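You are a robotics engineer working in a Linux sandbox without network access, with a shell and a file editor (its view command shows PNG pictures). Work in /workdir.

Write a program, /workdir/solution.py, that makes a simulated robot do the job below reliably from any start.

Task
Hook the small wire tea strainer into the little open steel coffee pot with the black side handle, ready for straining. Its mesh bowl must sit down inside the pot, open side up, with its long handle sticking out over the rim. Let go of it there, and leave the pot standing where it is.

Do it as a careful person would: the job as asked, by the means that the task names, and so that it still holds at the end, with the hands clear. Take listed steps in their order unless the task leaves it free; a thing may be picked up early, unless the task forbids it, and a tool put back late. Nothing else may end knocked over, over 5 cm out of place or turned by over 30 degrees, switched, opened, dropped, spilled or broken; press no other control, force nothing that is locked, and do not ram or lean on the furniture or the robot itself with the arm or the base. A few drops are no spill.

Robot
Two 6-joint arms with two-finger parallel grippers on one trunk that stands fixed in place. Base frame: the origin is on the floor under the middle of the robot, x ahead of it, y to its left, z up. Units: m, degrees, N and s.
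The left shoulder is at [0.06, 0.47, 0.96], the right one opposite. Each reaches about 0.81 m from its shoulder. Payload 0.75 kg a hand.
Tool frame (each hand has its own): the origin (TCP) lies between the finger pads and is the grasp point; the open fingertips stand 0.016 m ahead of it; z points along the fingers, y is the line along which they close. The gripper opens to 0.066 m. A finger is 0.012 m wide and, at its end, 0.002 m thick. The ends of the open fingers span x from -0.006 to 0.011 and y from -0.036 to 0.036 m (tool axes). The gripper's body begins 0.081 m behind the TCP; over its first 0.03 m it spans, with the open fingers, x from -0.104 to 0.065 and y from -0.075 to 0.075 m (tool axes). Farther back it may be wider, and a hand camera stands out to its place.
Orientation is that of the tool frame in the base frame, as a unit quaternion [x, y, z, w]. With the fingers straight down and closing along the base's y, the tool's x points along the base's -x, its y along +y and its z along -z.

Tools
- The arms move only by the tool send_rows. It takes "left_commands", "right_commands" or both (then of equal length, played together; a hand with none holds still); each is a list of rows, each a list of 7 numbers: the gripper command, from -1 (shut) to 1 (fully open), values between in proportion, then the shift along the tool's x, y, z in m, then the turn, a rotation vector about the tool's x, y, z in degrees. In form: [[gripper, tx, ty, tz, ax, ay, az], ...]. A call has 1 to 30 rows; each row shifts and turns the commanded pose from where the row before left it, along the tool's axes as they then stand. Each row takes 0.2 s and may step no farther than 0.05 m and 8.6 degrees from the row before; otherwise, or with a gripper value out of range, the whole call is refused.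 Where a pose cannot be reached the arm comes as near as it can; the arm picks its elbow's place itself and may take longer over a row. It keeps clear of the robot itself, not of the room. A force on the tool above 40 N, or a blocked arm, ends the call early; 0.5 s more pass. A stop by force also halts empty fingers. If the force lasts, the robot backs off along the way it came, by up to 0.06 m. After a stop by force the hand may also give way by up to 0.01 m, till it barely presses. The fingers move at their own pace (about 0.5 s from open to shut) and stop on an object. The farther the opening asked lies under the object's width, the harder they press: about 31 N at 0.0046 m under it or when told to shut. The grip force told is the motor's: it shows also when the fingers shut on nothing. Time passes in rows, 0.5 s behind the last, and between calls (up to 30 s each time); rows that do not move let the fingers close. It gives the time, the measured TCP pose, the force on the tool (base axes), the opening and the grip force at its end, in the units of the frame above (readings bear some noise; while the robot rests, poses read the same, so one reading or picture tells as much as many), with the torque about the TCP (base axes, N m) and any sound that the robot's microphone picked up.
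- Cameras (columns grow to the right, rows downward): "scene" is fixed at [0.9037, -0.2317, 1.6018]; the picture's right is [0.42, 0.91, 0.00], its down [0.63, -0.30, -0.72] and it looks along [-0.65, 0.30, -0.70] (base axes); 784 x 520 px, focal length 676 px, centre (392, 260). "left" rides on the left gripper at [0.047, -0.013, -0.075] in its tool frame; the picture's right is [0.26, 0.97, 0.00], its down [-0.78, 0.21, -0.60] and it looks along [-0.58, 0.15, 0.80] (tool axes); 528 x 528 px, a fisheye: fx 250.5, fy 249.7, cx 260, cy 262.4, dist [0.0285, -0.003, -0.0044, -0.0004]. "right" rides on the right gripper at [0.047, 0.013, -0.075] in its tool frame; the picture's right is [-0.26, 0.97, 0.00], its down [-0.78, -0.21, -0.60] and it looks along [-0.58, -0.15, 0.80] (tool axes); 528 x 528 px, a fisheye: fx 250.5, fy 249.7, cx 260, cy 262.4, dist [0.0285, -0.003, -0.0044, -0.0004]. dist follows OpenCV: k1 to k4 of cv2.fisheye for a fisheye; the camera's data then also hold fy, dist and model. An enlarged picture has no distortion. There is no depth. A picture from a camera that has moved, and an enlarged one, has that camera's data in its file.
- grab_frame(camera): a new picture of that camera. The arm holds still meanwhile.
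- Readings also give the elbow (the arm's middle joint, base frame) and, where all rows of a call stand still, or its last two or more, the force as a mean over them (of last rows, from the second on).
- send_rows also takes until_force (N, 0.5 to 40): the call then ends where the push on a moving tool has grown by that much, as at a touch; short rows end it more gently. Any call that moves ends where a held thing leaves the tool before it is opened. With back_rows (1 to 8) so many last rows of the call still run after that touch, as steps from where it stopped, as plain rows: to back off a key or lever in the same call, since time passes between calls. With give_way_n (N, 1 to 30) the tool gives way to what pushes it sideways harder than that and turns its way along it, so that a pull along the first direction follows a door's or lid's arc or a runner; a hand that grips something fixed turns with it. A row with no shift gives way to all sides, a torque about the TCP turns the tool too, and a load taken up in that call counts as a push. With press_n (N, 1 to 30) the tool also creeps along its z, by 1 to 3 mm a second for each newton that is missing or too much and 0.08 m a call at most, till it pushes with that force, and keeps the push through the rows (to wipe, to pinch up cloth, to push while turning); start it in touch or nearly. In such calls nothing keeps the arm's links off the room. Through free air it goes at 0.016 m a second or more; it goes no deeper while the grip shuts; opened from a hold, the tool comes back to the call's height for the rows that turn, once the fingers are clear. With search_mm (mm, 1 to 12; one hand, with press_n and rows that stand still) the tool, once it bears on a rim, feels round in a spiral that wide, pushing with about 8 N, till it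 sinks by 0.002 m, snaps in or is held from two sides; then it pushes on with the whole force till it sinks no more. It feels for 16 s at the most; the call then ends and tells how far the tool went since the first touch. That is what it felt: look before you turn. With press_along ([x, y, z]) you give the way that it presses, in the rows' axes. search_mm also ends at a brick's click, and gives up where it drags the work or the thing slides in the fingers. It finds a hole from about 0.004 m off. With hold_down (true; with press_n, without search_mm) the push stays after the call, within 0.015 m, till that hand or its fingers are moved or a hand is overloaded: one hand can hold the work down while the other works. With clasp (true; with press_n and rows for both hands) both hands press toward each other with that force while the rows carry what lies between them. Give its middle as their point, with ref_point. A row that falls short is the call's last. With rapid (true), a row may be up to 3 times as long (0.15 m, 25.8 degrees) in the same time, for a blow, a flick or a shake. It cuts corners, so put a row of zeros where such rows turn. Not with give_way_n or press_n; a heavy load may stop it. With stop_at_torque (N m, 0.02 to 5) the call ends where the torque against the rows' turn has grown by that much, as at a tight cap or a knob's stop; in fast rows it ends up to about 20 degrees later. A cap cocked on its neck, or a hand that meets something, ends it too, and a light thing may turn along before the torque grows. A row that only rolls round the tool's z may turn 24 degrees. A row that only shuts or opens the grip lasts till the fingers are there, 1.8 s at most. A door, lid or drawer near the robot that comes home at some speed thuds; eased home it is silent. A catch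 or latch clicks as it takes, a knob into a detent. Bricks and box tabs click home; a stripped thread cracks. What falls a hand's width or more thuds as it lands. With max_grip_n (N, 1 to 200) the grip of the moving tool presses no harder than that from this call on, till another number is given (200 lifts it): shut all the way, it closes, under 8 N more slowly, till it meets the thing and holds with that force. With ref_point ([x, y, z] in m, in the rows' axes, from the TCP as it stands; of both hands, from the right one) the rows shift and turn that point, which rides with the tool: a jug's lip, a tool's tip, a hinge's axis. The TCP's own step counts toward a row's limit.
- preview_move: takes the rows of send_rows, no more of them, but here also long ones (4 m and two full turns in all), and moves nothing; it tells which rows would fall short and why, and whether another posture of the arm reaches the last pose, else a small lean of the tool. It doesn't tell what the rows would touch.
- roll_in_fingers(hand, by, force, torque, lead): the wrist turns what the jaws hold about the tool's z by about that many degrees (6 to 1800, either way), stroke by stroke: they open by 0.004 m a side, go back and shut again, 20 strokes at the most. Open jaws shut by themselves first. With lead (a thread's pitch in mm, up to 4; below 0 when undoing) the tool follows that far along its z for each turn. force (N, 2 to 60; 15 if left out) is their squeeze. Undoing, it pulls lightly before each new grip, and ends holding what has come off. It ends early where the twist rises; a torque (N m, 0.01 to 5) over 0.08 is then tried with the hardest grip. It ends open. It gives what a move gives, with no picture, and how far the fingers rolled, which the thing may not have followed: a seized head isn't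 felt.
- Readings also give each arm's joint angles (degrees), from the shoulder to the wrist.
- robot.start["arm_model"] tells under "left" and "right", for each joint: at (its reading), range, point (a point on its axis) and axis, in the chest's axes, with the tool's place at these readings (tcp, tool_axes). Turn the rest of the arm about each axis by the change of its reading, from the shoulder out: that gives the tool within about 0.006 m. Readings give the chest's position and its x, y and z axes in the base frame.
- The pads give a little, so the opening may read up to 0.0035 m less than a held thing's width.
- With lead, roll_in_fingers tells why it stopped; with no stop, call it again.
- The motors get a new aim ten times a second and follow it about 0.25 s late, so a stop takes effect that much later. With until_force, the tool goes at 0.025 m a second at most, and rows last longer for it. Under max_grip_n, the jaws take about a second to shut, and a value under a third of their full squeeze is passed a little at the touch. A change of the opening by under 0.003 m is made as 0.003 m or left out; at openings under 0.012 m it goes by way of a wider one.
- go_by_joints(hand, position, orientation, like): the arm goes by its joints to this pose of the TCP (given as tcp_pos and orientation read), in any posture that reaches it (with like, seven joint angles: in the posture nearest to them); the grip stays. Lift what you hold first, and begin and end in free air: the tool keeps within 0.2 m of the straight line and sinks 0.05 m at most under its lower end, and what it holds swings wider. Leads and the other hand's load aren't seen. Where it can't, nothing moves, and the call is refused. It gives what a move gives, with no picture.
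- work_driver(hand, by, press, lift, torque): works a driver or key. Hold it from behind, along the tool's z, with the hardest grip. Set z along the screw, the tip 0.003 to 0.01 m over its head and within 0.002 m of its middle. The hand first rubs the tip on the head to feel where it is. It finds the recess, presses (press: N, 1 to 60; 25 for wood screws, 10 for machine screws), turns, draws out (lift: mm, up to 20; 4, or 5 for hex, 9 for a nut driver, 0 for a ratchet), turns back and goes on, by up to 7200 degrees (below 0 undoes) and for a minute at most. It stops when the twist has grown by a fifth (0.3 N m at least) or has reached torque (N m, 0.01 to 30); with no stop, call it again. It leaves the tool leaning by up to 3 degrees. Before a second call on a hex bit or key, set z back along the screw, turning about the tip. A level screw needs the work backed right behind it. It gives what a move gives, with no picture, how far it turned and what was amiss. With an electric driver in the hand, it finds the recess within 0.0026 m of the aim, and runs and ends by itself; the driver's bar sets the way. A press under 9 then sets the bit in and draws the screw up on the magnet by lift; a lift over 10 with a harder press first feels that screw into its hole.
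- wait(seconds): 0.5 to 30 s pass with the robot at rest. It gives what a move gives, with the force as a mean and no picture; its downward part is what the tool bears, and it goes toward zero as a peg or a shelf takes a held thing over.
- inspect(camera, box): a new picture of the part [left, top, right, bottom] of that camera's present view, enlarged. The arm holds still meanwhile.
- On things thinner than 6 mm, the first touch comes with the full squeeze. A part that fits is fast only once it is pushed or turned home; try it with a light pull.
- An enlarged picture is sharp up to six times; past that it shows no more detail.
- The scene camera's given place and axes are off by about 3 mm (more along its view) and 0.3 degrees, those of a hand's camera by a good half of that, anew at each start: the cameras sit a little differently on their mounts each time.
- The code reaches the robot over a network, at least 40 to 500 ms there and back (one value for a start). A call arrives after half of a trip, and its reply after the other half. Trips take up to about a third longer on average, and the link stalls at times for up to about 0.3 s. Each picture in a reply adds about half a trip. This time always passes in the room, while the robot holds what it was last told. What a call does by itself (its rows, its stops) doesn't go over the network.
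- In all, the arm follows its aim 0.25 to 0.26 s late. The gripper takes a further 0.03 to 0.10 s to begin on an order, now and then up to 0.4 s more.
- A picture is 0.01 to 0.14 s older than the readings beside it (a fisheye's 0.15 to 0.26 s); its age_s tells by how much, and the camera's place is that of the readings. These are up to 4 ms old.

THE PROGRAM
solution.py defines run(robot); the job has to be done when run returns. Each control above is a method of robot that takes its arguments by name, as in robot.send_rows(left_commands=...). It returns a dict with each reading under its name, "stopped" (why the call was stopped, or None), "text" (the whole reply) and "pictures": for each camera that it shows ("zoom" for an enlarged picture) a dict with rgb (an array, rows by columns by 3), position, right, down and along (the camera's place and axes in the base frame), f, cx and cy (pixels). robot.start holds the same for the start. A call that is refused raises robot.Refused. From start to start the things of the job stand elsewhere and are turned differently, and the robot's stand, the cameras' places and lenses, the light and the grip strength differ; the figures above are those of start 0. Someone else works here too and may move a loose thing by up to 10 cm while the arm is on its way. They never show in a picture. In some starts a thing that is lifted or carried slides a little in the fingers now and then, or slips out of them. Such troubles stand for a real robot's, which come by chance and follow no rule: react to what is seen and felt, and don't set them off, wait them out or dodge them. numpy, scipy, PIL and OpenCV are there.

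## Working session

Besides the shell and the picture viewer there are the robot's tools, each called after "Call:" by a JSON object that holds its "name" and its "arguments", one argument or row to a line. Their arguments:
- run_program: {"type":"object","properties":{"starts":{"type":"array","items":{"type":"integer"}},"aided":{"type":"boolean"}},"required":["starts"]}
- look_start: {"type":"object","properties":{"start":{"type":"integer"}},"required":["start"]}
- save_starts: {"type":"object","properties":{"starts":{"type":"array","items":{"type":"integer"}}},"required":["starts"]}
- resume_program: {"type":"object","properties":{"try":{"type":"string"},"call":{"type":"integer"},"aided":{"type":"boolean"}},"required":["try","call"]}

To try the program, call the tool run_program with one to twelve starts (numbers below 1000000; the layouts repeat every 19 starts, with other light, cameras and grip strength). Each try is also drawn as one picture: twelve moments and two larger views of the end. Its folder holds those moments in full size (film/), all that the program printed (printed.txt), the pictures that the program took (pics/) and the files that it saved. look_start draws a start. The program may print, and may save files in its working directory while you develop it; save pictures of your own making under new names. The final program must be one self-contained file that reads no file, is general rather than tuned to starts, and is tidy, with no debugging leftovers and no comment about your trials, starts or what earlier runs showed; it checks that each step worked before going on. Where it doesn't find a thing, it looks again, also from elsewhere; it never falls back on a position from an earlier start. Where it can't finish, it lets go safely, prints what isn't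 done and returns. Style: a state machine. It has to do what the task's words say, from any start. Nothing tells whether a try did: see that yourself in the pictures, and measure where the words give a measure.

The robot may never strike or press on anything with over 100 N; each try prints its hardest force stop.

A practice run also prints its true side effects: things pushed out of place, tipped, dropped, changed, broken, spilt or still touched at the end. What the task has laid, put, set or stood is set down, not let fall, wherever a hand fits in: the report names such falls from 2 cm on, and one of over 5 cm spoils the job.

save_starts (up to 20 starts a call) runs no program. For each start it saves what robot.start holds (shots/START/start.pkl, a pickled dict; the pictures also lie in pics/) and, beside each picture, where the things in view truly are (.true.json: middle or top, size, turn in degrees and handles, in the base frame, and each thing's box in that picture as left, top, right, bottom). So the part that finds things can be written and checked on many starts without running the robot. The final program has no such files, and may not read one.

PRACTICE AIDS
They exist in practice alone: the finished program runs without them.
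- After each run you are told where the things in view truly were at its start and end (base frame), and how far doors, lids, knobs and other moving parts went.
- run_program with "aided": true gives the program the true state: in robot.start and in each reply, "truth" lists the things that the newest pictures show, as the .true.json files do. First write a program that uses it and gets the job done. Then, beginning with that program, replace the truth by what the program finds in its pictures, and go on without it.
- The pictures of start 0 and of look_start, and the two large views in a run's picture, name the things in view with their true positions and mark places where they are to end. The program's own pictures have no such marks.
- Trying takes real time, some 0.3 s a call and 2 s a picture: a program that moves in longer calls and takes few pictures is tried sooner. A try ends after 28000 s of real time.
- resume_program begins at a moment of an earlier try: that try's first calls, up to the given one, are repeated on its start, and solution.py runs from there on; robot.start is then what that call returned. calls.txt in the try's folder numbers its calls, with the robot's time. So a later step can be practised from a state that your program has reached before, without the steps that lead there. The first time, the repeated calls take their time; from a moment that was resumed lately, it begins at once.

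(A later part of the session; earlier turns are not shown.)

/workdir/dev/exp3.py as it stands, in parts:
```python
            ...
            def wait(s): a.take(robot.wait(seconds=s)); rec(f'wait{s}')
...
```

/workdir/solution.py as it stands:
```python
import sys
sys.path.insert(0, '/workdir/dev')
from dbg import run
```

```bash
cd /workdir; sed -n 860,1400p dev/sol.py; cat dev/dbg.py
```

```text
"""Development wrapper: logs states, sightings and fusions next to the truth."""
import sys, time, traceback, pickle
import numpy as np, cv2
import sol
from sol import *
np.set_printoptions(suppress=True, linewidth=200)
LOG = open('log.txt', 'w')
def log(*a): print(*a, file=LOG, flush=True)
def fmt(T): return 'None' if T is None else f"{(T[:3,3]*1e3).round(1)} yaw {np.degrees(yaw_of(T)):.1f} tilt {np.degrees(tilt_of(T)):.1f}"
class Spy:
    def __init__(s, robot): s.r, s.n, s.truth, s.clock = robot, 0, robot.start.get('truth'), 0
    def __getattr__(s, name):
        f = getattr(s.r, name)
        if name in ('start', 'Refused'): return f
        def call(**k):
            try: out = f(**k)
            except s.r.Refused as e: log('   REFUSED', name, e); raise
            s.n += 1; s.truth = out.get('truth', s.truth); s.clock = out.get('clock', s.clock)
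            if out.get('stopped'): log('   STOP', out['text'])
            return out
        return call
    def true(s):
        t = {t['name']: t for t in s.truth or []}
        a, b = t.get('tea strainer'), t.get('little coffee pot')
        return f"| true S {a and (a['centre'], a['yaw'], a['tilt'])} P {b and (b['centre'], b['yaw'], b['tilt'])}" if s.truth else ''
def overlay(view, items, text):
    im = view.rgb[:, :, ::-1].copy()
    for k, (shape, T) in enumerate(items):
        keep = view.visible(shape, T)
        if not keep.any(): continue
        px, n, sc = view.outline(shape, T, keep)
        for p, nn, s, r in zip(px, n, sc, shape.thick[keep]):
            for sg in (-1, 1):
                q = p + sg * r * s * nn
                if np.abs(q).max() < 3000: cv2.circle(im, (int(round(q[0] * 16)), int(round(q[1] * 16))), 14, (0, 0, 255) if shape is STRAINER else (0, 255, 0), -1, cv2.LINE_AA, 4)
    cv2.putText(im, text, (110 if im.shape[1] == 784 else 5, 20), 0, 0.55, (0, 255, 255), 2)
    return im
def wrap(cls, name, after, before=None):
    f = getattr(cls, name)
    def g(self, *a, **k):
        if before: before(self, *a)
        out = f(self, *a, **k); after(self, out, *a); return out
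    g.__name__ = name
    setattr(cls, name, g)
def run(robot):
    spy = Spy(robot)
    def viewed(e, v, arm, *a):
        if v is not None: v.tag, v.n, v.items, v.text = (arm.side if arm else 'scene'), spy.n, [], ''
    wrap(Eyes, 'view', viewed)
    def fitted(v, out, shape, guess, *x):
        q, T = out
        d = difference(guess, T)
        log(f"      #{v.n} {v.tag:5s} {shape.name:8s} q {q:.2f} ring {v.quality(shape, T, shape.round):.2f} hdl {v.quality(shape, T, ~shape.round):.2f} n {v.visible(shape, T).sum():3d} {v.scale(T)/1e3:.1f}px/mm d {(d[:3]*1e3).round(1)} {np.degrees(d[3:]).round(1)}")
        v.items.append((shape, T)); v.text += f' {shape.name} {q:.2f}'
        cv2.imwrite(f'fit{v.n:03d}.jpg', overlay(v, v.items, v.tag + v.text))
        pickle.dump(dict(eye=v.eye, axes=v.axes, guess=guess, T=T, x=x, shape=shape.name, q=q, blockers=[(getattr(b, 'name', None) or b.opening, U) for b, U in v.blockers]), open(f'fit{v.n:03d}_{shape.name}.pkl', 'wb'))
    wrap(View, 'locate', fitted); wrap(View, 'complete', fitted)
    def fused(e, out, *a):
        S, P = e.where[STRAINER], e.where[POT]
        foot = apply(S, -BOWL_DEPTH * UP)[0] - P[:3, 3]
        log('    fused S', fmt(S), 'mid', (apply(S, np.array([.0615, 0, -.0245]))[0] * 1e3).round(0), 'P', fmt(P), 'foot', (foot * 1e3).round(1), spy.true())
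        log('       bias', *[f"{a.side} {(difference(a.read, a.tool)[:3]*1e3).round(0)} {np.degrees(difference(a.read, a.tool)[3:]).round(1)}" for a in e.arms])
    wrap(Eyes, 'fuse', fused)
    def moved(a, out, tool, *x):
        if isinstance(tool, list): tool = tool[-1]
        d = difference(tool, a.tool)
        log(f'   {a.side} t={spy.clock} at {(a.tool[:3,3]*1e3).round(0)} miss {(d[:3]*1e3).round(1)} {np.degrees(d[3:]).round(1)} trim {a.trim.round(1)} span {norm(a.wrist(a.tool)):.3f} open {a.opening}')
    wrap(Arm, 'follow', moved); wrap(Arm, 'travel', moved)
    for name, f in list(vars(Job).items()):
        if callable(f) and not name.startswith('_') and name not in ('run', 'seated', 'failed') and f.__code__.co_argcount == 1:
            wrap(Job, name, lambda j, out: None, lambda j, name=name: log(f'{name.upper()} call {spy.n} t={spy.clock} open {j.arm and j.arm.opening}', spy.true()))
    wrap(Job, 'failed', lambda j, out, t, s: log('!!! TROUBLE', t))
    def planned(j, out):
        if j.plan: G = j.plan.grasp.tool; log('  plan', j.plan.arm.side, (G[:3, 3] * 1e3).round(0), 'z', G[:3, 2].round(2), 'spot', fmt(j.plan.spot))
    wrap(Job, 'choose', planned)
    try: Job(spy).run()
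    except Exception: log(traceback.format_exc()); print(traceback.format_exc()[-600:])
    log('END', spy.n, spy.clock, spy.true())
```

```bash
cd /workdir; cp dev/sol.py solution.py; ls runs/011_start1004 runs/011_start1004/pics | head -120; tail -40 runs/011_start1004/log.txt
```

```text
runs/011_start1004:
calls.txt
film
film.png
fit005.jpg
fit005_pot.pkl
fit008.jpg
fit008_strainer.pkl
fit009.jpg
fit009_pot.pkl
fit010.jpg
fit010_pot.pkl
fit011.jpg
fit011_strainer.pkl
fit013.jpg
fit013_pot.pkl
fit014.jpg
fit014_strainer.pkl
fit016.jpg
fit016_strainer.pkl
fit018.jpg
fit018_strainer.pkl
fit020.jpg
fit020_strainer.pkl
fit023.jpg
fit023_strainer.pkl
fit024.jpg
fit024_strainer.pkl
fit025.jpg
fit025_strainer.pkl
fit027.jpg
fit027_pot.pkl
fit027_strainer.pkl
fit028.jpg
fit028_pot.pkl
fit028_strainer.pkl
fit029.jpg
fit029_pot.pkl
fit029_strainer.pkl
fit031.jpg
fit031_pot.pkl
fit031_strainer.pkl
fit032.jpg
fit032_pot.pkl
fit032_strainer.pkl
fit034.jpg
fit034_pot.pkl
fit034_strainer.pkl
fit035.jpg
fit035_pot.pkl
fit035_strainer.pkl
fit037.jpg
fit037_pot.pkl
fit037_strainer.pkl
fit038.jpg
fit038_pot.pkl
fit038_strainer.pkl
fit040.jpg
fit040_pot.pkl
fit040_strainer.pkl
fit041.jpg
fit041_pot.pkl
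fit041_strainer.pkl
fit045.jpg
fit045_pot.pkl
fit045_strainer.pkl
fit046.jpg
fit046_pot.pkl
fit046_strainer.pkl
log.txt
pics
printed.txt
solution.py

runs/011_start1004/pics:
000_left.json
000_left.png
000_right.json
000_right.png
000_scene.json
000_scene.png
003_scene.json
003_scene.png
004_zoom.json
004_zoom.png
005_zoom.json
005_zoom.png
006_scene.json
006_scene.png
007_zoom.json
007_zoom.png
008_zoom.json
008_zoom.png
009_zoom.json
009_zoom.png
010_zoom.json
010_zoom.png
011_zoom.json
011_zoom.png
013_zoom.json
013_zoom.png
014_zoom.json
014_zoom.png
017_zoom.json
017_zoom.png
019_zoom.json
019_zoom.png
021_zoom.json
021_zoom.png
025_zoom.json
025_zoom.png
026_zoom.json
026_zoom.png
027_zoom.json
027_zoom.png
030_zoom.json
030_zoom.png
031_zoom.json
031_zoom.png
032_zoom.json
      #31 scene strainer q 0.57 ring 0.58 hdl 0.55 n 167 3.5px/mm d [ 3.  -0.4  3.1] [ 0.1 -0.2 -0.1]
      #31 scene pot      q 0.45 ring 0.46 hdl 0.41 n 107 3.2px/mm d [-0.2 -0.5  1.7] [ 2.4  3.4 -0.6]
      #32 right strainer q 0.57 ring 0.58 hdl 0.53 n 137 1.8px/mm d [ 1.1 -0.7 -1.1] [-0.4 -0.4 -1.7]
      #32 right pot      q 0.38 ring 0.41 hdl 0.26 n  89 1.7px/mm d [ 1.1  2.4 -3.4] [-0.8  1.6 -0.7]
    fused S [ 588.5  -45.8 1019.9] yaw 128.5 tilt 0.5 mid [550.   2. 996.] P [585.3 -45.6 944.4] yaw -85.8 tilt 0.1 foot [ 2.8 -0.3 26.5] | true S ([0.549, 0.003, 0.994], 129.0, 1) P ([0.589, -0.076, 0.931], -85.0, 0)
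       bias left [-1.  4.  2.] [ 1.6 -1.3 -2.9] right [ 1.  2. 13.] [ 1.7 -1.   1.1]
   left t=32.9 at [ 522.   33. 1000.] miss [-0.1 -0.3 -1.4] [0. 0. 0.] trim [-0.1  0.   0.   0.1 -0.1  0.2  0.1] span 0.539 open 0.021
      #34 scene strainer q 0.54 ring 0.55 hdl 0.50 n 167 3.6px/mm d [ 1.4 -0.1  2.2] [0.2 0.2 0.3]
      #34 scene pot      q 0.42 ring 0.42 hdl 0.41 n  94 3.4px/mm d [1.9 0.1 0.2] [-0.1 -2.4  0.4]
      #35 right strainer q 0.59 ring 0.63 hdl 0.49 n 139 1.8px/mm d [-0.8 -1.8  0.9] [-0.1  0.2  0.1]
      #35 right pot      q 0.39 ring 0.42 hdl 0.25 n  79 1.7px/mm d [ 1.6  1.2 -1.8] [-1.4  1.1 -2. ]
    fused S [ 586.3  -45.9 1000.4] yaw 128.7 tilt 0.7 mid [548.   2. 976.] P [586.9 -45.4 944.4] yaw -85.7 tilt 0.1 foot [-1.2 -0.5  7.1] | true S ([0.546, 0.003, 0.974], 129.0, 1) P ([0.589, -0.076, 0.931], -85.0, 0)
       bias left [-1.  4.  3.] [ 1.6 -1.2 -2.8] right [ 1.  2. 13.] [ 1.7 -1.1  1.2]
   left t=35.5 at [524.  34. 970.] miss [ 0.3  0.8 -3.8] [0.2 0.3 0.2] trim [-0.1 -0.1  0.   0.1 -0.   0.2 -0. ] span 0.531 open 0.021
      #37 scene strainer q 0.51 ring 0.50 hdl 0.55 n 155 3.7px/mm d [1.1 0.5 2.5] [ 0.2 -0.3  0.2]
      #37 scene pot      q 0.40 ring 0.39 hdl 0.43 n  92 3.6px/mm d [0.7 0.4 4.8] [ 1.2  2.7 -0.2]
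      #38 right strainer q 0.62 ring 0.67 hdl 0.52 n 108 1.7px/mm d [0.2 0.2 0.2] [-0.2 -0.8 -1. ]
      #38 right pot      q 0.43 ring 0.48 hdl 0.23 n  80 1.7px/mm d [ 1.4  1.6 -1.3] [-1.5 -0.7 -2.7]
    fused S [587.6 -43.7 969.7] yaw 129.0 tilt 0.7 mid [549.   4. 946.] P [586.1 -45.  944.4] yaw -85.7 tilt 0.0 foot [  1.    1.6 -23.7] | true S ([0.547, 0.005, 0.944], 130.0, 1) P ([0.589, -0.076, 0.931], -85.0, 0)
       bias left [-1.  5.  2.] [ 1.7 -1.4 -2.8] right [ 1.  2. 13.] [ 1.8 -1.   1.2]
   left t=37.9 at [521.  35. 951.] miss [-1.2  1.2 -1.2] [0.2 0.3 0.2] trim [-0.1 -0.   0.  -0.   0.   0.1 -0.2] span 0.525 open 0.021
      #40 scene strainer q 0.53 ring 0.51 hdl 0.58 n 145 3.7px/mm d [ 2.4 -0.3  5.4] [-0.1 -0.4  0.3]
      #40 scene pot      q 0.52 ring 0.53 hdl 0.48 n 112 3.7px/mm d [-0.6 -0.7 -0. ] [ 4.3  2.2 -1.4]
      #41 right strainer q 0.58 ring 0.58 hdl 0.57 n 118 1.7px/mm d [-1.3 -1.2  0.8] [-0.5 -0.3 -1.6]
      #41 right pot      q 0.53 ring 0.58 hdl 0.20 n 112 1.6px/mm d [ 5.9  8.7 -2.7] [-3.   3.  -2.8]
    fused S [583.9 -43.8 945.8] yaw 129.1 tilt 1.0 mid [545.   4. 922.] P [585.4 -45.3 944.5] yaw -85.8 tilt 0.1 foot [ -2.2   2.  -47.7] | true S ([0.545, 0.005, 0.924], 130.0, 2) P ([0.589, -0.076, 0.931], -85.0, 0)
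       bias left [-2.  5. -1.] [ 1.9 -1.2 -2.9] right [-0.  0. 11.] [ 1.7 -0.9  1.3]
RELEASE call 41 t=37.9 open 0.021 | true S ([0.545, 0.005, 0.924], 130.0, 2) P ([0.589, -0.076, 0.931], -85.0, 0)
RETREAT call 42 t=40.3 open 0.0659 | true S ([0.544, 0.004, 0.91], 131.0, 0) P ([0.589, -0.076, 0.931], -85.0, 0)
   left t=42.9 at [ 521.   35. 1029.] miss [ 0.3  0.3 -1.1] [ 0.1 -0.2 -0.2] trim [-0.1  0.   0.  -0.2  0.   0.2 -0. ] span 0.551 open 0.0659
   left t=44.8 at [ 364.  340. 1229.] miss [ 4.3 -0.1 -0.8] [ 0.4 -0.   0.5] trim [0. 0. 0. 0. 0. 0. 0.] span 0.450 open 0.0659
VERIFY call 44 t=44.8 open 0.0659 | true S ([0.544, 0.004, 0.91], 131.0, 0) P None
      #45 scene strainer q 0.52 ring 0.48 hdl 0.61 n 149 3.7px/mm d [ 2.   0.1 -3.1] [-0.7 -0.3  0.8]
      #45 scene pot      q 0.51 ring 0.52 hdl 0.48 n 112 3.6px/mm d [-3.7  0.  -4.8] [ 0.1 -4.7  3.5]
      #46 right strainer q 0.44 ring 0.44 hdl 0.44 n 147 1.7px/mm d [-0.9 -0.9 -8.7] [-3.3  1.1  2.4]
      #46 right pot      q 0.51 ring 0.56 hdl 0.22 n 112 1.7px/mm d [ 0.4  0.7 -3.3] [ 0.3 -1.  -0.7]
    fused S [583.9 -43.2 937.9] yaw 130.4 tilt 1.7 mid [544.   3. 913.] P [584.1 -45.6 944.5] yaw -83.8 tilt 0.0 foot [ -1.    1.1 -55.6] | true S ([0.544, 0.004, 0.91], 131.0, 0) P None
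       bias left [-2.  4. -1.] [ 2.1 -1.6 -2.5] right [-0.  0. 12.] [ 1.8 -0.9  1.2]
FINISH call 46 t=44.8 open 0.0659 | true S ([0.544, 0.004, 0.91], 131.0, 0) P None
END 46 44.8 | true S ([0.544, 0.004, 0.91], 131.0, 0) P None
```

Call:
{"name": "run_program", "arguments": {
  "starts": [2002,2003,2005,2007,2008]
}}

```text
start 2002: the program ran to its end; ended at 63 s after 47 calls; force stops 0; side effects: none; picture: runs/012_start2002/film.png
truly, at the start (base frame, m): tea strainer middle [0.52, 0.325, 0.906], turned 86.0 degrees; coffee pot top [0.47, -0.124, 0.884], turned 166.0 degrees; little coffee pot middle [0.44, -0.116, 0.931], turned 166.0 degrees
truly, at the end (base frame, m): tea strainer middle [0.446, -0.065, 0.923], turned 112.0 degrees; coffee pot top [0.47, -0.124, 0.884], turned 166.0 degrees; little coffee pot middle [0.44, -0.116, 0.931], turned 166.0 degrees; nutcracker lever middle [0.74, 0.184, 1.054], turned to -49.9 degrees (shut -50.0, open 18.0)
truly, parts that move: nutcracker lever turns from -50 (shut) to 18 (open) degrees: -49.9 at the start, -49.9 to -49.9 on the way, -49.9 at the end; cutlery drawer slides from 0 (shut) to 350 (open) mm: 0 at the start, 0 to 0 on the way, 0 at the end; spoon drawer slides from 0 (shut) to 350 (open) mm: 0 at the start, 0 to 0 on the way, 0 at the end
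Done: the strainer sits in the pot.

start 2003: the program ran to its end; ended at 75 s after 53 calls; force stops 0; side effects: none; picture: runs/012_start2003/film.png
truly, at the start (base frame, m): tea strainer middle [0.525, 0.358, 0.906], turned 161.0 degrees; coffee pot top [0.566, -0.144, 0.884], turned -99.0 degrees
truly, at the end (base frame, m): tea strainer middle [0.522, -0.098, 0.923], turned 133.0 degrees; coffee pot top [0.566, -0.144, 0.884], turned -99.0 degrees; little coffee pot middle [0.561, -0.175, 0.931], turned -99.0 degrees; nutcracker lever middle [0.74, 0.234, 1.054], turned to -49.9 degrees (shut -50.0, open 18.0)
truly, parts that move: nutcracker lever turns from -50 (shut) to 18 (open) degrees: -49.9 at the start, -49.9 to -49.9 on the way, -49.9 at the end; cutlery drawer slides from 0 (shut) to 350 (open) mm: 0 at the start, 0 to 0 on the way, 0 at the end; spoon drawer slides from 0 (shut) to 350 (open) mm: 0 at the start, 0 to 0 on the way, 0 at the end
Done: the strainer sits in the pot.

start 2005: the program ran to its end; ended at 52 s after 46 calls; force stops 0; side effects: none; picture: runs/012_start2005/film.png
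truly, at the start (base frame, m): tea strainer middle [0.466, 0.209, 0.906], turned -167.0 degrees; little coffee pot middle [0.467, -0.098, 0.931], turned 176.0 degrees
truly, at the end (base frame, m): tea strainer middle [0.461, -0.048, 0.923], turned 126.0 degrees; coffee pot top [0.498, -0.1, 0.884], turned 176.0 degrees; little coffee pot middle [0.467, -0.098, 0.931], turned 176.0 degrees; nutcracker lever middle [0.74, 0.184, 1.054], turned to -49.9 degrees (shut -50.0, open 18.0)
truly, parts that move: nutcracker lever turns from -50 (shut) to 18 (open) degrees: -49.9 at the start, -49.9 to -49.9 on the way, -49.9 at the end; cutlery drawer slides from 0 (shut) to 350 (open) mm: 0 at the start, 0 to 0 on the way, 0 at the end; spoon drawer slides from 0 (shut) to 350 (open) mm: 0 at the start, 0 to 0 on the way, 0 at the end
Done: the strainer sits in the pot.

start 2007: the program ran to its end; ended at 55 s after 52 calls; force stops 0; side effects: none; picture: runs/012_start2007/film.png
truly, at the start (base frame, m): tea strainer middle [0.52, 0.314, 0.906], turned 136.0 degrees; coffee pot top [0.457, 0.039, 0.884], turned -134.0 degrees; little coffee pot middle [0.435, 0.016, 0.931], turned -134.0 degrees
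truly, at the end (base frame, m): tea strainer middle [0.403, 0.072, 0.924], turned 149.0 degrees; coffee pot top [0.457, 0.039, 0.884], turned -134.0 degrees; nutcracker lever middle [0.74, 0.184, 1.054], turned to -49.9 degrees (shut -50.0, open 18.0); little coffee pot middle [0.435, 0.016, 0.931], turned -134.0 degrees
truly, parts that move: nutcracker lever turns from -50 (shut) to 18 (open) degrees: -49.9 at the start, -49.9 to -49.9 on the way, -49.9 at the end; cutlery drawer slides from 0 (shut) to 350 (open) mm: 0 at the start, 0 to 0 on the way, 0 at the end; spoon drawer slides from 0 (shut) to 350 (open) mm: 0 at the start, 0 to 0 on the way, 0 at the end
Done: the strainer sits in the pot.

start 2008: the program ran to its end; ended at 153 s after 132 calls; force stops 0; side effects: none; picture: runs/012_start2008/film.png
truly, at the start (base frame, m): tea strainer middle [0.595, 0.164, 0.906], turned -100.0 degrees; little coffee pot middle [0.547, -0.18, 0.931], turned -37.0 degrees
truly, at the end (base frame, m): tea strainer middle [0.489, -0.215, 0.923], turned -121.0 degrees; coffee pot top [0.522, -0.161, 0.884], turned -37.0 degrees; little coffee pot middle [0.547, -0.18, 0.931], turned -37.0 degrees
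truly, parts that move: nutcracker lever turns from -50 (shut) to 18 (open) degrees: -49.9 at the start, -49.9 to -49.9 on the way, -49.9 at the end; cutlery drawer slides from 0 (shut) to 350 (open) mm: 0 at the start, 0 to 0 on the way, 0 at the end; spoon drawer slides from 0 (shut) to 350 (open) mm: 0 at the start, 0 to 0 on the way, 0 at the end; scale needle turns from 0 (shut) to 360 (open) degrees: -0 at the start, -0 to -0 on the way, -0 at the end; scale pan slides from -1 (shut) to 15 (open) mm: -0 at the start, -0 to -0 on the way, -0 at the end
Trouble: the hand does not come into line.
Trouble: the hand does not come into line.
Done: the strainer sits in the pot.
```

```bash
cd /workdir; cat dev/mont.py; ls runs/011_start1004/pics | tail -24; ls runs/011_start1004/film; ls runs/011_start1005/pics | tail -6; cat runs/012_start2008/printed.txt; cat runs/012_start2008/calls.txt | cut -c1-120 | head -140
```

```text
import sys, cv2, numpy as np
def mont(files, cols, out='/tmp/a.png', size=520):
    ims = []
    for f in files:
        im = cv2.imread(f) if isinstance(f, str) else f
        if im.shape[1] == 784: im = im[:, 100:684]
        k = size / max(im.shape[:2]); im = cv2.resize(im, None, fx=k, fy=k, interpolation=cv2.INTER_AREA)
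        t = np.zeros((size, size, 3), np.uint8); t[:im.shape[0], :im.shape[1]] = im[:size, :size]
        if isinstance(f, str): cv2.putText(t, f.split('/')[-1], (5, size - 8), 0, 0.5, (0, 255, 255), 1)
        ims.append(t)
    while len(ims) % cols: ims.append(ims[0] * 0)
    cv2.imwrite(out, np.vstack([np.hstack(ims[k:k + cols]) for k in range(0, len(ims), cols)]))
if __name__ == '__main__': mont(sys.argv[2:], int(sys.argv[1]))
031_zoom.json
031_zoom.png
032_zoom.json
032_zoom.png
034_zoom.json
034_zoom.png
035_zoom.json
035_zoom.png
038_zoom.json
038_zoom.png
039_zoom.json
039_zoom.png
041_zoom.json
041_zoom.png
042_zoom.json
042_zoom.png
044_zoom.json
044_zoom.png
046_zoom.json
046_zoom.png
051_zoom.json
051_zoom.png
052_zoom.json
052_zoom.png
00_0s.png
01_4s.png
02_5s.png
03_5s.png
04_13s.png
05_20s.png
06_27s.png
07_33s.png
08_38s.png
09_38s.png
10_45s.png
11_45s.png
048_zoom.json
048_zoom.png
053_zoom.json
053_zoom.png
054_zoom.json
054_zoom.png
Trouble: the hand does not come into line.
Trouble: the hand does not come into line.
Done: the strainer sits in the pot.
1 2.2 s go_by_joints
2 4.5 s go_by_joints
3 4.7 s grab_frame
4 5.4 s inspect
5 5.9 s inspect
6 6.3 s grab_frame
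7 7.1 s inspect
8 7.5 s inspect
9 8.2 s inspect
10 8.8 s inspect
11 9.1 s inspect
12 11.4 s go_by_joints
13 11.6 s inspect
14 12.0 s inspect
15 15.2 s send_rows
16 15.4 s inspect
17 17.5 s send_rows
18 17.7 s inspect
19 19.8 s send_rows
20 20.0 s inspect
21 22.2 s send_rows
22 24.1 s send_rows
23 24.3 s inspect
24 24.7 s inspect
25 25.1 s inspect
26 29.9 s send_rows
27 30.1 s inspect
28 30.5 s inspect
29 32.2 s send_rows
30 32.4 s inspect
31 32.8 s inspect
32 35.0 s send_rows
33 37.0 s send_rows
34 40.1 s send_rows
35 42.2 s go_by_joints
36 42.4 s inspect
37 42.9 s inspect
38 43.5 s inspect
39 44.1 s inspect
40 44.4 s inspect
41 46.7 s go_by_joints
42 46.9 s inspect
43 47.3 s inspect
44 50.4 s send_rows
45 50.6 s inspect
46 53.0 s send_rows
47 53.2 s inspect
48 55.5 s send_rows
49 55.7 s inspect
50 57.5 s send_rows
51 57.7 s inspect
52 59.6 s send_rows
53 59.8 s inspect
54 61.8 s send_rows
55 62.0 s inspect
56 64.1 s send_rows
57 64.3 s inspect
58 66.2 s send_rows
59 66.3 s inspect
60 68.4 s send_rows
61 68.6 s inspect
62 72.1 s send_rows
63 74.2 s go_by_joints
64 74.4 s inspect
65 74.8 s inspect
66 75.5 s inspect
67 75.8 s inspect
68 78.2 s go_by_joints
69 78.3 s inspect
70 78.7 s inspect
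71 81.8 s send_rows
72 82.0 s inspect
73 84.6 s send_rows
74 84.8 s inspect
75 87.1 s send_rows
76 87.3 s inspect
77 89.3 s send_rows
78 89.5 s inspect
79 91.6 s send_rows
80 91.8 s inspect
81 93.7 s send_rows
82 93.9 s inspect
83 95.8 s send_rows
84 96.0 s inspect
85 97.9 s send_rows
86 98.0 s inspect
87 100.1 s send_rows
88 100.4 s inspect
89 103.9 s send_rows
90 106.0 s go_by_joints
91 106.1 s inspect
92 106.6 s inspect
93 107.3 s inspect
94 107.6 s inspect
95 109.9 s go_by_joints
96 110.1 s inspect
97 110.5 s inspect
98 113.6 s send_rows
99 113.8 s inspect
100 116.2 s send_rows
101 116.4 s inspect
102 118.5 s send_rows
103 118.7 s inspect
104 120.9 s send_rows
105 122.8 s send_rows
106 123.0 s inspect
107 123.5 s inspect
108 123.8 s inspect
109 130.6 s send_rows
110 130.8 s inspect
111 131.2 s inspect
112 131.6 s inspect
113 134.0 s send_rows
114 134.2 s inspect
115 134.5 s inspect
116 136.5 s send_rows
117 136.7 s inspect
118 137.0 s inspect
119 138.8 s send_rows
120 139.0 s inspect
121 139.4 s inspect
122 141.7 s send_rows
123 141.9 s inspect
124 142.3 s inspect
125 144.7 s send_rows
126 144.9 s inspect
127 145.3 s inspect
128 147.6 s send_rows
129 150.3 s send_rows
130 151.9 s go_by_joints
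131 152.1 s inspect
132 152.4 s inspect
```

```bash
cd /workdir; python dev/mont.py 3 runs/011_start1004/pics/044_zoom.png runs/011_start1004/pics/051_zoom.png runs/011_start1005/pics/053_zoom.png runs/011_start1004/pics/046_zoom.png runs/011_start1004/pics/052_zoom.png runs/011_start1005/pics/054_zoom.png
```

```text
(no output)
```

View /tmp/a.png

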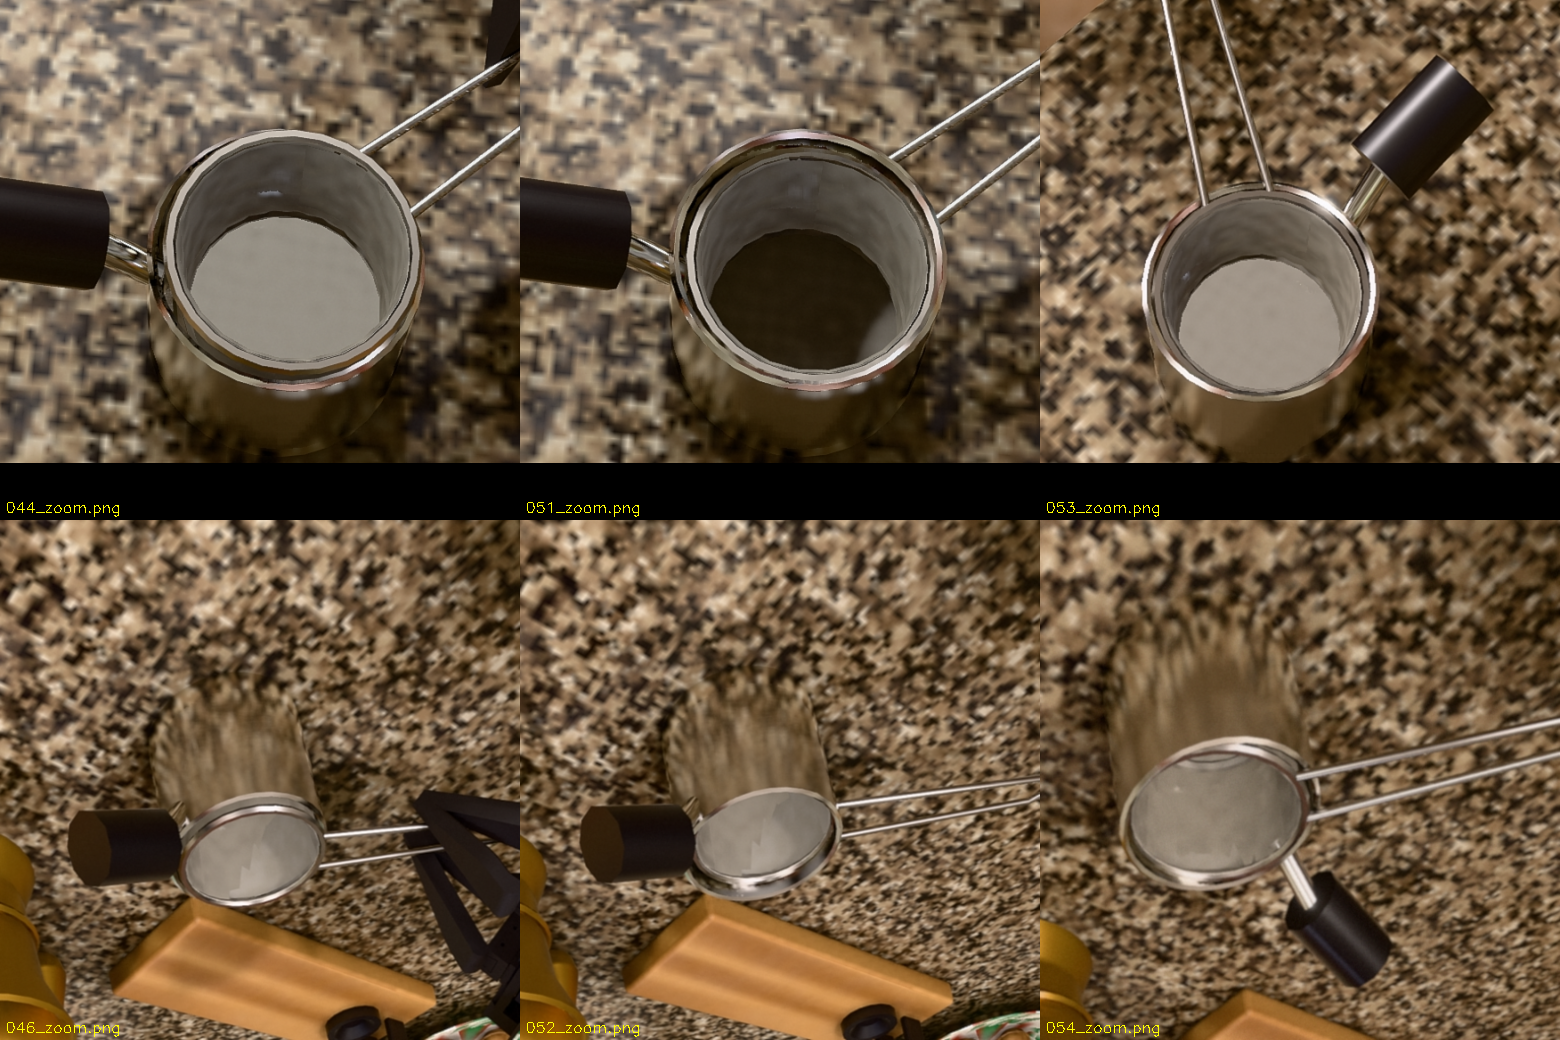

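```bash
cd /workdir; sed -n 36,60p runs/011_start1004/calls.txt | cut -c1-150; for d in runs/010_* runs/011_*; do echo -n "$d "; grep -a "^RELEASE" $d/log.txt | tail -1 | sed 's/.*true S//' | tr '\n' ' '; grep -a "^END" $d/log.txt | sed 's/.*true S//'; done
```

```text
36 35.5 s send_rows
37 35.6 s inspect
38 35.9 s inspect
39 37.9 s send_rows
40 38.0 s inspect
41 38.3 s inspect
42 40.3 s send_rows
43 42.9 s send_rows
44 44.8 s go_by_joints
45 44.9 s inspect
46 45.1 s inspect
runs/010_start0  ([0.435, -0.074, 0.928], 137.0, 1) P ([0.483, -0.086, 0.931], 86.0, 0)  ([0.435, -0.073, 0.923], 136.0, 6) P ([0.483, -0.086, 0.931], 86.0, 0)
runs/010_start11  ([0.56, -0.042, 0.923], 138.0, 0) P ([0.588, -0.108, 0.931], -128.0, 0)  ([0.56, -0.041, 0.923], 138.0, 6) P ([0.588, -0.108, 0.931], -128.0, 0)
runs/010_start14  ([0.458, -0.07, 0.923], 163.0, 1) P ([0.505, -0.058, 0.931], 114.0, 0)  ([0.457, -0.069, 0.923], 162.0, 6) P ([0.505, -0.058, 0.931], 114.0, 0)
runs/010_start9  ([0.495, 0.009, 0.928], 122.0, 3) P ([0.498, -0.055, 0.931], -162.0, 0)  ([0.496, 0.009, 0.924], 121.0, 8) P ([0.498, -0.054, 0.931], -162.0, 0)
runs/011_start1002  ([0.458, -0.072, 0.926], 164.0, 1) P ([0.505, -0.058, 0.931], 114.0, 0)  ([0.457, -0.07, 0.923], 163.0, 6) P ([0.505, -0.058, 0.931], 114.0, 0)
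runs/011_start1003  ([0.462, -0.001, 0.924], 110.0, 1) P ([0.454, -0.05, 0.931], 160.0, 0)  ([0.461, -0.002, 0.923], 110.0, 6) P ([0.454, -0.05, 0.931], 160.0, 0)
runs/011_start1004  ([0.545, 0.005, 0.924], 130.0, 2) P ([0.589, -0.076, 0.931], -85.0, 0)  ([0.544, 0.004, 0.91], 131.0, 0) P None
runs/011_start1005  ([0.49, -0.069, 0.926], 146.0, 2) P ([0.545, -0.073, 0.931], 86.0, 0)  ([0.49, -0.07, 0.923], 147.0, 6) P ([0.545, -0.073, 0.931], 86.0, 0)
runs/011_start1006  ([0.522, 0.038, 0.925], 116.0, 2) P ([0.573, -0.04, 0.931], -40.0, 0)  ([0.523, 0.038, 0.923], 115.0, 6) P None
runs/011_start1007  ([0.436, -0.074, 0.927], 137.0, 1) P ([0.483, -0.086, 0.931], 86.0, 0)  ([0.436, -0.072, 0.923], 135.0, 6) P ([0.483, -0.086, 0.931], 86.0, 0)
runs/011_start1008  ([0.434, 0.102, 0.929], 94.0, 2) P ([0.468, 0.038, 0.931], -2.0, 0)  ([0.432, 0.102, 0.923], 95.0, 6) P ([0.468, 0.038, 0.931], -2.0, 0)
runs/011_start1009  ([0.454, -0.129, 0.928], 156.0, 2) P ([0.504, -0.123, 0.931], 105.0, 0)  ([0.453, -0.129, 0.923], 156.0, 6) P ([0.504, -0.123, 0.931], 105.0, 0)
runs/011_start1010  ([0.388, 0.006, 0.926], 142.0, 2) P ([0.435, -0.065, 0.931], -95.0, 0)  ([0.389, 0.006, 0.923], 141.0, 6) P ([0.435, -0.065, 0.931], -95.0, 0)
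runs/011_start1011  ([0.507, 0.038, 0.93], 108.0, 3) P ([0.549, -0.043, 0.931], -48.0, 0)  ([0.508, 0.04, 0.923], 108.0, 6) P None
runs/011_start1012  ([0.449, 0.034, 0.926], 90.0, 2) P ([0.47, -0.051, 0.931], -46.0, 0)  ([0.448, 0.035, 0.923], 90.0, 6) P ([0.47, -0.051, 0.931], -46.0, 0)
runs/011_start1013  ([0.447, 0.023, 0.925], 86.0, 1) P ([0.44, -0.072, 0.931], -92.0, 0)  ([0.447, 0.022, 0.923], 84.0, 5) P ([0.44, -0.072, 0.931], -92.0, 0)
```

```bash
cd /workdir; cat > solution.py <<'EOF'
import numpy as np
from scipy.spatial.transform import Rotation
def show(tag, r):
    t = {t['name']: t for t in r.get('truth', [])}
    s = t.get('tea strainer'); print(tag, r['left_tcp_pos'], r['left_opening'], s and (s['centre'], s['yaw'], s['tilt']))
def run(robot):
    r = robot.start; show('start', r)
    R = Rotation.from_quat(r['left_orientation']).as_matrix()
    d = R.T @ np.array([0, 0, -0.005])
    r = robot.send_rows(left_commands=[[-1, *d, 0, 0, 0]] * 3 + [[-1, 0, 0, 0, 0, 0, 0]] * 2)
    show('low', robot.inspect(camera='scene', box=[380, 240, 560, 360]))
    r = robot.send_rows(left_commands=[[1, 0, 0, 0, 0, 0, 0]] * 5)
    show('open', robot.inspect(camera='scene', box=[380, 240, 560, 360]))
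    robot.wait(seconds=3)
    show('wait', robot.inspect(camera='scene', box=[380, 240, 560, 360]))
EOF
```

```text
(no output)
```

Call:
{"name": "resume_program", "arguments": {
  "try": "011_start1004",
  "call": 38,
  "aided": true
}}

```text
start 1004: the program crashed; ended at 38 s after 2 calls; force stops 0; side effects: tea strainer is still touched; picture: runs/013_start1004/film.png
truly, at the start (base frame, m): tea strainer middle [0.486, 0.136, 0.906], turned 79.0 degrees; coffee pot top [0.586, -0.045, 0.884], turned -85.0 degrees
truly, at the end (base frame, m): tea strainer middle [0.548, 0.005, 0.939], turned 130.0 degrees; coffee pot top [0.586, -0.045, 0.884], turned -85.0 degrees; little coffee pot middle [0.589, -0.076, 0.931], turned -85.0 degrees; lever nutcracker middle [0.74, 0.16, 0.916], turned -90.0 degrees; brass mortar middle [0.75, -0.12, 0.931], turned -90.0 degrees; nutcracker lever middle [0.74, 0.184, 1.054], turned to -49.9 degrees (shut -50.0, open 18.0); brass pestle middle [0.8, -0.03, 0.972], turned -90.0 degrees; cutlery drawer middle [0.589, 0.298, 0.72], slid to 0.0 (shut 0.0, open 0.35); walnut middle [0.745, 0.395, 0.903], turned 1.0 degrees; walnut middle [0.711, 0.427, 0.904], turned -90.0 degrees
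truly, parts that move: nutcracker lever turns from -50 (shut) to 18 (open) degrees: -49.9 at the start, -49.9 to -49.9 on the way, -49.9 at the end; cutlery drawer slides from 0 (shut) to 350 (open) mm: 0 at the start, 0 to 0 on the way, 0 at the end; spoon drawer slides from 0 (shut) to 350 (open) mm: 0 at the start, 0 to 0 on the way, 0 at the end
start [0.5245, 0.0301, 0.9677] 0.021 ([0.547, 0.005, 0.944], 130.0, 1)
Traceback (most recent call last):
  File "solution.py", line 11, in run
    show('low', robot.inspect(camera='scene', box=[380, 240, 560, 360]))
    ~~~~^^^^^^^^^^^^^^^^^^^^^^^^^^^^^^^^^^^^^^^^^^^^^^^^^^^^^^^^^^^^^^^^
  File "solution.py", line 5, in show
    s = t.get('tea strainer'); print(tag, r['left_tcp_pos'], r['left_opening'], s and (s['centre'], s['yaw'], s['tilt']))
                                          ~^^^^^^^^^^^^^^^^
KeyError: 'left_tcp_pos'
```

```bash
cd /workdir; cat > solution.py <<'EOF'
import numpy as np
from scipy.spatial.transform import Rotation
def show(tag, r):
    t = {t['name']: t for t in r.get('truth', [])}
    s = t.get('tea strainer'); print(tag, s and (s['centre'], s['yaw'], s['tilt']))
def run(robot):
    r = robot.start; show('start', r)
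    R = Rotation.from_quat(r['left_orientation']).as_matrix()
    d = R.T @ np.array([-0.0002, 0, -0.0035])
    look = lambda: robot.inspect(camera='scene', box=[380, 240, 560, 360])
    r = robot.send_rows(left_commands=[[-1, *d, 0, 0, 0]] * 7 + [[-1, 0, 0, 0, 0, 0, 0]] * 2)
    show('low', look())
    r = robot.send_rows(left_commands=[[1, 0, 0, 0, 0, 0, 0]] * 5)
    show('open', look())
    robot.wait(seconds=3)
    show('wait', look())
EOF
```

```text
(no output)
```

Call:
{"name": "resume_program", "arguments": {
  "try": "011_start1004",
  "call": 38,
  "aided": true
}}

```text
start 1004: the program ran to its end; ended at 44 s after 6 calls; force stops 0; side effects: none; picture: runs/014_start1004/film.png
truly, at the start (base frame, m): tea strainer middle [0.486, 0.136, 0.906], turned 79.0 degrees; coffee pot top [0.586, -0.045, 0.884], turned -85.0 degrees
truly, at the end (base frame, m): tea strainer middle [0.547, 0.005, 0.924], turned 128.0 degrees; coffee pot top [0.586, -0.045, 0.884], turned -85.0 degrees; little coffee pot middle [0.588, -0.076, 0.931], turned -85.0 degrees; lever nutcracker middle [0.74, 0.16, 0.916], turned -90.0 degrees; brass mortar middle [0.75, -0.12, 0.931], turned -90.0 degrees; nutcracker lever middle [0.74, 0.184, 1.054], turned to -49.9 degrees (shut -50.0, open 18.0); brass pestle middle [0.8, -0.03, 0.972], turned -90.0 degrees; cutlery drawer middle [0.589, 0.298, 0.72], slid to 0.0 (shut 0.0, open 0.35); walnut middle [0.745, 0.395, 0.903], turned 1.0 degrees; walnut middle [0.711, 0.427, 0.904], turned -90.0 degrees
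truly, parts that move: nutcracker lever turns from -50 (shut) to 18 (open) degrees: -49.9 at the start, -49.9 to -49.9 on the way, -49.9 at the end; cutlery drawer slides from 0 (shut) to 350 (open) mm: 0 at the start, 0 to 0 on the way, 0 at the end
start ([0.547, 0.005, 0.944], 130.0, 1)
low ([0.547, 0.005, 0.933], 130.0, 0)
open ([0.547, 0.005, 0.924], 128.0, 7)
wait ([0.547, 0.005, 0.924], 128.0, 7)
```

```bash
cd /workdir; cat > solution.py <<'EOF'
import numpy as np
from scipy.spatial.transform import Rotation
def show(tag, r):
    t = {t['name']: t for t in r.get('truth', [])}
    s = t.get('tea strainer'); print(tag, s and (s['centre'], s['yaw'], s['tilt']))
def run(robot):
    r = robot.start; show('start', r)
    R = Rotation.from_quat(r['left_orientation']).as_matrix()
    d = R.T @ np.array([-0.0002, 0, -0.0035])
    look = lambda: robot.inspect(camera='scene', box=[380, 240, 560, 360])
    r = robot.send_rows(left_commands=[[-1, *d, 0, 0, 0]] * 7 + [[-1, 0, 0, 0, 0, 0, 0]] * 2)
    for k in range(6):
        r = robot.send_rows(left_commands=[[-1, *d, 0, 0, 0]] + [[-1, 0, 0, 0, 0, 0, 0]] * 2)
        print(r['left_tcp_pos'], r['left_contact_force'], end=' ')
        show('low', look())
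    r = robot.send_rows(left_commands=[[1, 0, 0, 0, 0, 0, 0]] * 5)
    show('open', look())
    robot.wait(seconds=3)
    show('wait', look())
EOF
```

```text
(no output)
```

Call:
{"name": "resume_program", "arguments": {
  "try": "011_start1004",
  "call": 38,
  "aided": true
}}

```text
start 1004: the program ran to its end; ended at 53 s after 17 calls; force stops 0; side effects: none; picture: runs/015_start1004/film.png
truly, at the start (base frame, m): tea strainer middle [0.486, 0.136, 0.906], turned 79.0 degrees; coffee pot top [0.586, -0.045, 0.884], turned -85.0 degrees
truly, at the end (base frame, m): tea strainer middle [0.548, 0.005, 0.924], turned 128.0 degrees; coffee pot top [0.586, -0.045, 0.884], turned -86.0 degrees; little coffee pot middle [0.589, -0.076, 0.931], turned -86.0 degrees; lever nutcracker middle [0.74, 0.16, 0.916], turned -90.0 degrees; brass mortar middle [0.75, -0.12, 0.931], turned -90.0 degrees; brass pestle middle [0.8, -0.03, 0.972], turned -90.0 degrees; nutcracker lever middle [0.74, 0.184, 1.054], turned to -49.9 degrees (shut -50.0, open 18.0); cutlery drawer middle [0.589, 0.298, 0.72], slid to 0.0 (shut 0.0, open 0.35); walnut middle [0.745, 0.395, 0.903], turned 1.0 degrees; walnut middle [0.711, 0.427, 0.904], turned -90.0 degrees
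truly, parts that move: nutcracker lever turns from -50 (shut) to 18 (open) degrees: -49.9 at the start, -49.9 to -49.9 on the way, -49.9 at the end; cutlery drawer slides from 0 (shut) to 350 (open) mm: 0 at the start, 0 to 0 on the way, 0 at the end
start ([0.547, 0.005, 0.944], 130.0, 1)
[0.5234, 0.0308, 0.9533] [5.0, -3.5, 4.4] low ([0.547, 0.006, 0.93], 130.0, 0)
[0.5239, 0.0301, 0.9534] [1.7, -0.4, 5.6] low ([0.547, 0.005, 0.93], 130.0, 0)
[0.5242, 0.0297, 0.9497] [1.4, -1.4, 5.2] low ([0.547, 0.005, 0.926], 130.0, 0)
[0.5241, 0.0295, 0.9469] [1.2, -1.5, 6.3] low ([0.547, 0.005, 0.924], 129.0, 0)
[0.5236, 0.0297, 0.9436] [0.9, 0.1, 5.4] low ([0.547, 0.005, 0.92], 130.0, 0)
[0.5239, 0.0292, 0.9431] [-1.1, 1.5, 5.8] low ([0.547, 0.004, 0.92], 130.0, 1)
open ([0.548, 0.005, 0.924], 128.0, 7)
wait ([0.548, 0.005, 0.924], 128.0, 7)
```

```bash
cd /workdir; cat > solution.py <<'EOF'
import numpy as np
from scipy.spatial.transform import Rotation
def state(r):
    t = {t['name']: t for t in r.get('truth', [])}
    s, p = t.get('tea strainer'), t.get('little coffee pot')
    return s and (s['centre'], s['yaw'], s['tilt']), p and (p['centre'][:2], p['yaw'])
def run(robot):
    look = lambda: state(robot.inspect(camera='scene', box=[380, 240, 560, 360]))
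    print('start', state(robot.start))
    for g in (-0.25, -0.15, 0, 1):
        r = robot.send_rows(left_commands=[[g, 0, 0, 0, 0, 0, 0]] * 3)
        print(g, r['left_opening'], r['left_tcp_pos'], look())
    r = robot.send_rows(left_commands=[[-1, 0, 0, 0, 0, 0, 0]] * 5)
    print('regrip', r['left_opening'], look())
    R = Rotation.from_quat(r['left_orientation']).as_matrix()
    d = R.T @ np.array([0, 0, 0.005])
    for k in range(4):
        r = robot.send_rows(left_commands=[[-1, *d, 0, 0, 0]] * 2 + [[-1, 0, 0, 0, 0, 0, 0]] * 2)
        print('up', r['left_tcp_pos'], look())
EOF
```

```text
(no output)
```

Call:
{"name": "resume_program", "arguments": {
  "try": "011_start1004",
  "call": 41,
  "aided": true
}}

```text
start 1004: the program ran to its end; ended at 53 s after 18 calls; force stops 0; side effects: tea strainer is still touched; picture: runs/016_start1004/film.png
truly, at the start (base frame, m): tea strainer middle [0.486, 0.136, 0.906], turned 79.0 degrees; coffee pot top [0.586, -0.045, 0.884], turned -85.0 degrees
truly, at the end (base frame, m): tea strainer middle [0.544, 0.006, 0.931], turned 129.0 degrees; coffee pot top [0.586, -0.044, 0.884], turned -85.0 degrees; little coffee pot middle [0.588, -0.076, 0.931], turned -85.0 degrees; lever nutcracker middle [0.74, 0.16, 0.916], turned -90.0 degrees; nutcracker lever middle [0.74, 0.184, 1.054], turned to -49.9 degrees (shut -50.0, open 18.0); brass mortar middle [0.75, -0.12, 0.931], turned -90.0 degrees; brass pestle middle [0.8, -0.03, 0.972], turned -90.0 degrees; cutlery drawer middle [0.589, 0.298, 0.72], slid to 0.0 (shut 0.0, open 0.35); walnut middle [0.745, 0.395, 0.903], turned 1.0 degrees
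truly, parts that move: nutcracker lever turns from -50 (shut) to 18 (open) degrees: -49.9 at the start, -49.9 to -49.9 on the way, -49.9 at the end; cutlery drawer slides from 0 (shut) to 350 (open) mm: 0 at the start, 0 to 0 on the way, 0 at the end
start (([0.545, 0.005, 0.924], 130.0, 2), ([0.589, -0.076], -85.0))
-0.25 0.025 [0.5222, 0.0301, 0.9484] (([0.545, 0.005, 0.91], 129.0, 0), ([0.589, -0.076], -85.0))
-0.15 0.0278 [0.5222, 0.0301, 0.9488] (([0.545, 0.005, 0.91], 129.0, 0), ([0.589, -0.076], -85.0))
0 0.033 [0.5223, 0.03, 0.9491] (([0.545, 0.005, 0.91], 129.0, 0), ([0.589, -0.076], -85.0))
1 0.0659 [0.5223, 0.03, 0.9492] (([0.545, 0.005, 0.91], 129.0, 0), ([0.589, -0.076], -85.0))
regrip 0.0224 (([0.545, 0.005, 0.91], 129.0, 0), ([0.589, -0.076], -85.0))
up [0.5219, 0.0306, 0.952] (([0.544, 0.006, 0.913], 129.0, 1), ([0.588, -0.076], -85.0))
up [0.5228, 0.0297, 0.9596] (([0.545, 0.005, 0.92], 129.0, 1), ([0.589, -0.077], -85.0))
up [0.5225, 0.03, 0.9641] (([0.545, 0.005, 0.924], 129.0, 1), ([0.588, -0.076], -85.0))
up [0.5222, 0.0301, 0.9708] (([0.544, 0.006, 0.931], 129.0, 2), ([0.588, -0.076], -85.0))
```

```bash
cd /workdir; grep -a "^RELEASE" runs/011_start1005/log.txt; cat > solution.py <<'EOF'
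import numpy as np
from scipy.spatial.transform import Rotation
def state(r):
    t = {t['name']: t for t in r.get('truth', [])}
    s, p = t.get('tea strainer'), t.get('coffee pot')
    if not (s and p): return s and (s['centre'], s['yaw'], s['tilt'])
    a = np.radians(s['yaw']); u = np.array([np.cos(a), np.sin(a)])
    o = np.array(s['centre'][:2]) - 0.0615 * u - np.array(p.get('centre', p.get('top'))[:2])
    return s['centre'], s['yaw'], s['tilt'], 'along', round(o @ u * 1e3, 1), 'side', round((o[1] * u[0] - o[0] * u[1]) * 1e3, 1)
def run(robot):
    look = lambda: state(robot.inspect(camera='scene', box=[300, 220, 560, 400]))
    r = robot.start
    print('start', look())
    R = Rotation.from_quat(r['left_orientation']).as_matrix()
    a = np.radians(146)
    d = R.T @ np.array([np.cos(a), np.sin(a), 0]) * 0.002
    for k in range(4):
        r = robot.send_rows(left_commands=[[-1, *d, 0, 0, 0]] + [[-1, 0, 0, 0, 0, 0, 0]] * 2)
        print('out', r['left_tcp_pos'], look())
    r = robot.send_rows(left_commands=[[1, 0, 0, 0, 0, 0, 0]] * 5)
    print('open', look())
EOF
```

```text
RELEASE call 42 t=43.0 open 0.0202 | true S ([0.49, -0.069, 0.926], 146.0, 2) P ([0.545, -0.073, 0.931], 86.0, 0)
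```

Call:
{"name": "resume_program", "arguments": {
  "try": "011_start1005",
  "call": 42,
  "aided": true
}}

```text
start 1005: the program ran to its end; ended at 52 s after 11 calls; force stops 0; side effects: none; picture: runs/017_start1005/film.png
truly, at the start (base frame, m): tea strainer middle [0.536, 0.147, 0.906], turned -146.0 degrees; coffee pot top [0.543, -0.104, 0.884], turned 86.0 degrees; little coffee pot middle [0.545, -0.073, 0.931], turned 86.0 degrees
truly, at the end (base frame, m): tea strainer middle [0.489, -0.068, 0.923], turned 147.0 degrees; coffee pot top [0.542, -0.103, 0.884], turned 85.0 degrees; little coffee pot middle [0.545, -0.071, 0.931], turned 85.0 degrees; brass mortar middle [0.75, -0.07, 0.931], turned -90.0 degrees; brass pestle middle [0.8, 0.02, 0.972], turned -90.0 degrees; lever nutcracker middle [0.74, 0.21, 0.916], turned -90.0 degrees; orange half middle [0.711, -0.342, 0.912], turned -90.0 degrees; nutcracker lever middle [0.74, 0.234, 1.054], turned to -49.9 degrees (shut -50.0, open 18.0); orange half middle [0.777, -0.304, 0.912], turned -90.0 degrees; painted plate middle [0.755, -0.34, 0.892], turned -90.0 degrees
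truly, parts that move: nutcracker lever turns from -50 (shut) to 18 (open) degrees: -49.9 at the start, -49.9 to -49.9 on the way, -49.9 at the end; cutlery drawer slides from 0 (shut) to 350 (open) mm: 0 at the start, 0 to 0 on the way, 0 at the end
start ([0.49, -0.069, 0.926], 146.0, 2, 'along', np.float64(2.0), 'side', np.float64(0.6))
out [0.4499, -0.0422, 0.9491] ([0.489, -0.068, 0.923], 146.0, 3, 'along', np.float64(3.4), 'side', np.float64(0.4))
out [0.4493, -0.0417, 0.9478] ([0.489, -0.067, 0.922], 146.0, 3, 'along', np.float64(3.1), 'side', np.float64(-1.0))
out [0.449, -0.0411, 0.9469] ([0.488, -0.067, 0.921], 146.0, 2, 'along', np.float64(4.0), 'side', np.float64(-0.5))
out [0.4475, -0.0393, 0.9461] ([0.487, -0.065, 0.921], 146.0, 1, 'along', np.float64(4.5), 'side', np.float64(-1.3))
open ([0.489, -0.068, 0.923], 147.0, 7, 'along', np.float64(2.0), 'side', np.float64(-0.5))
```

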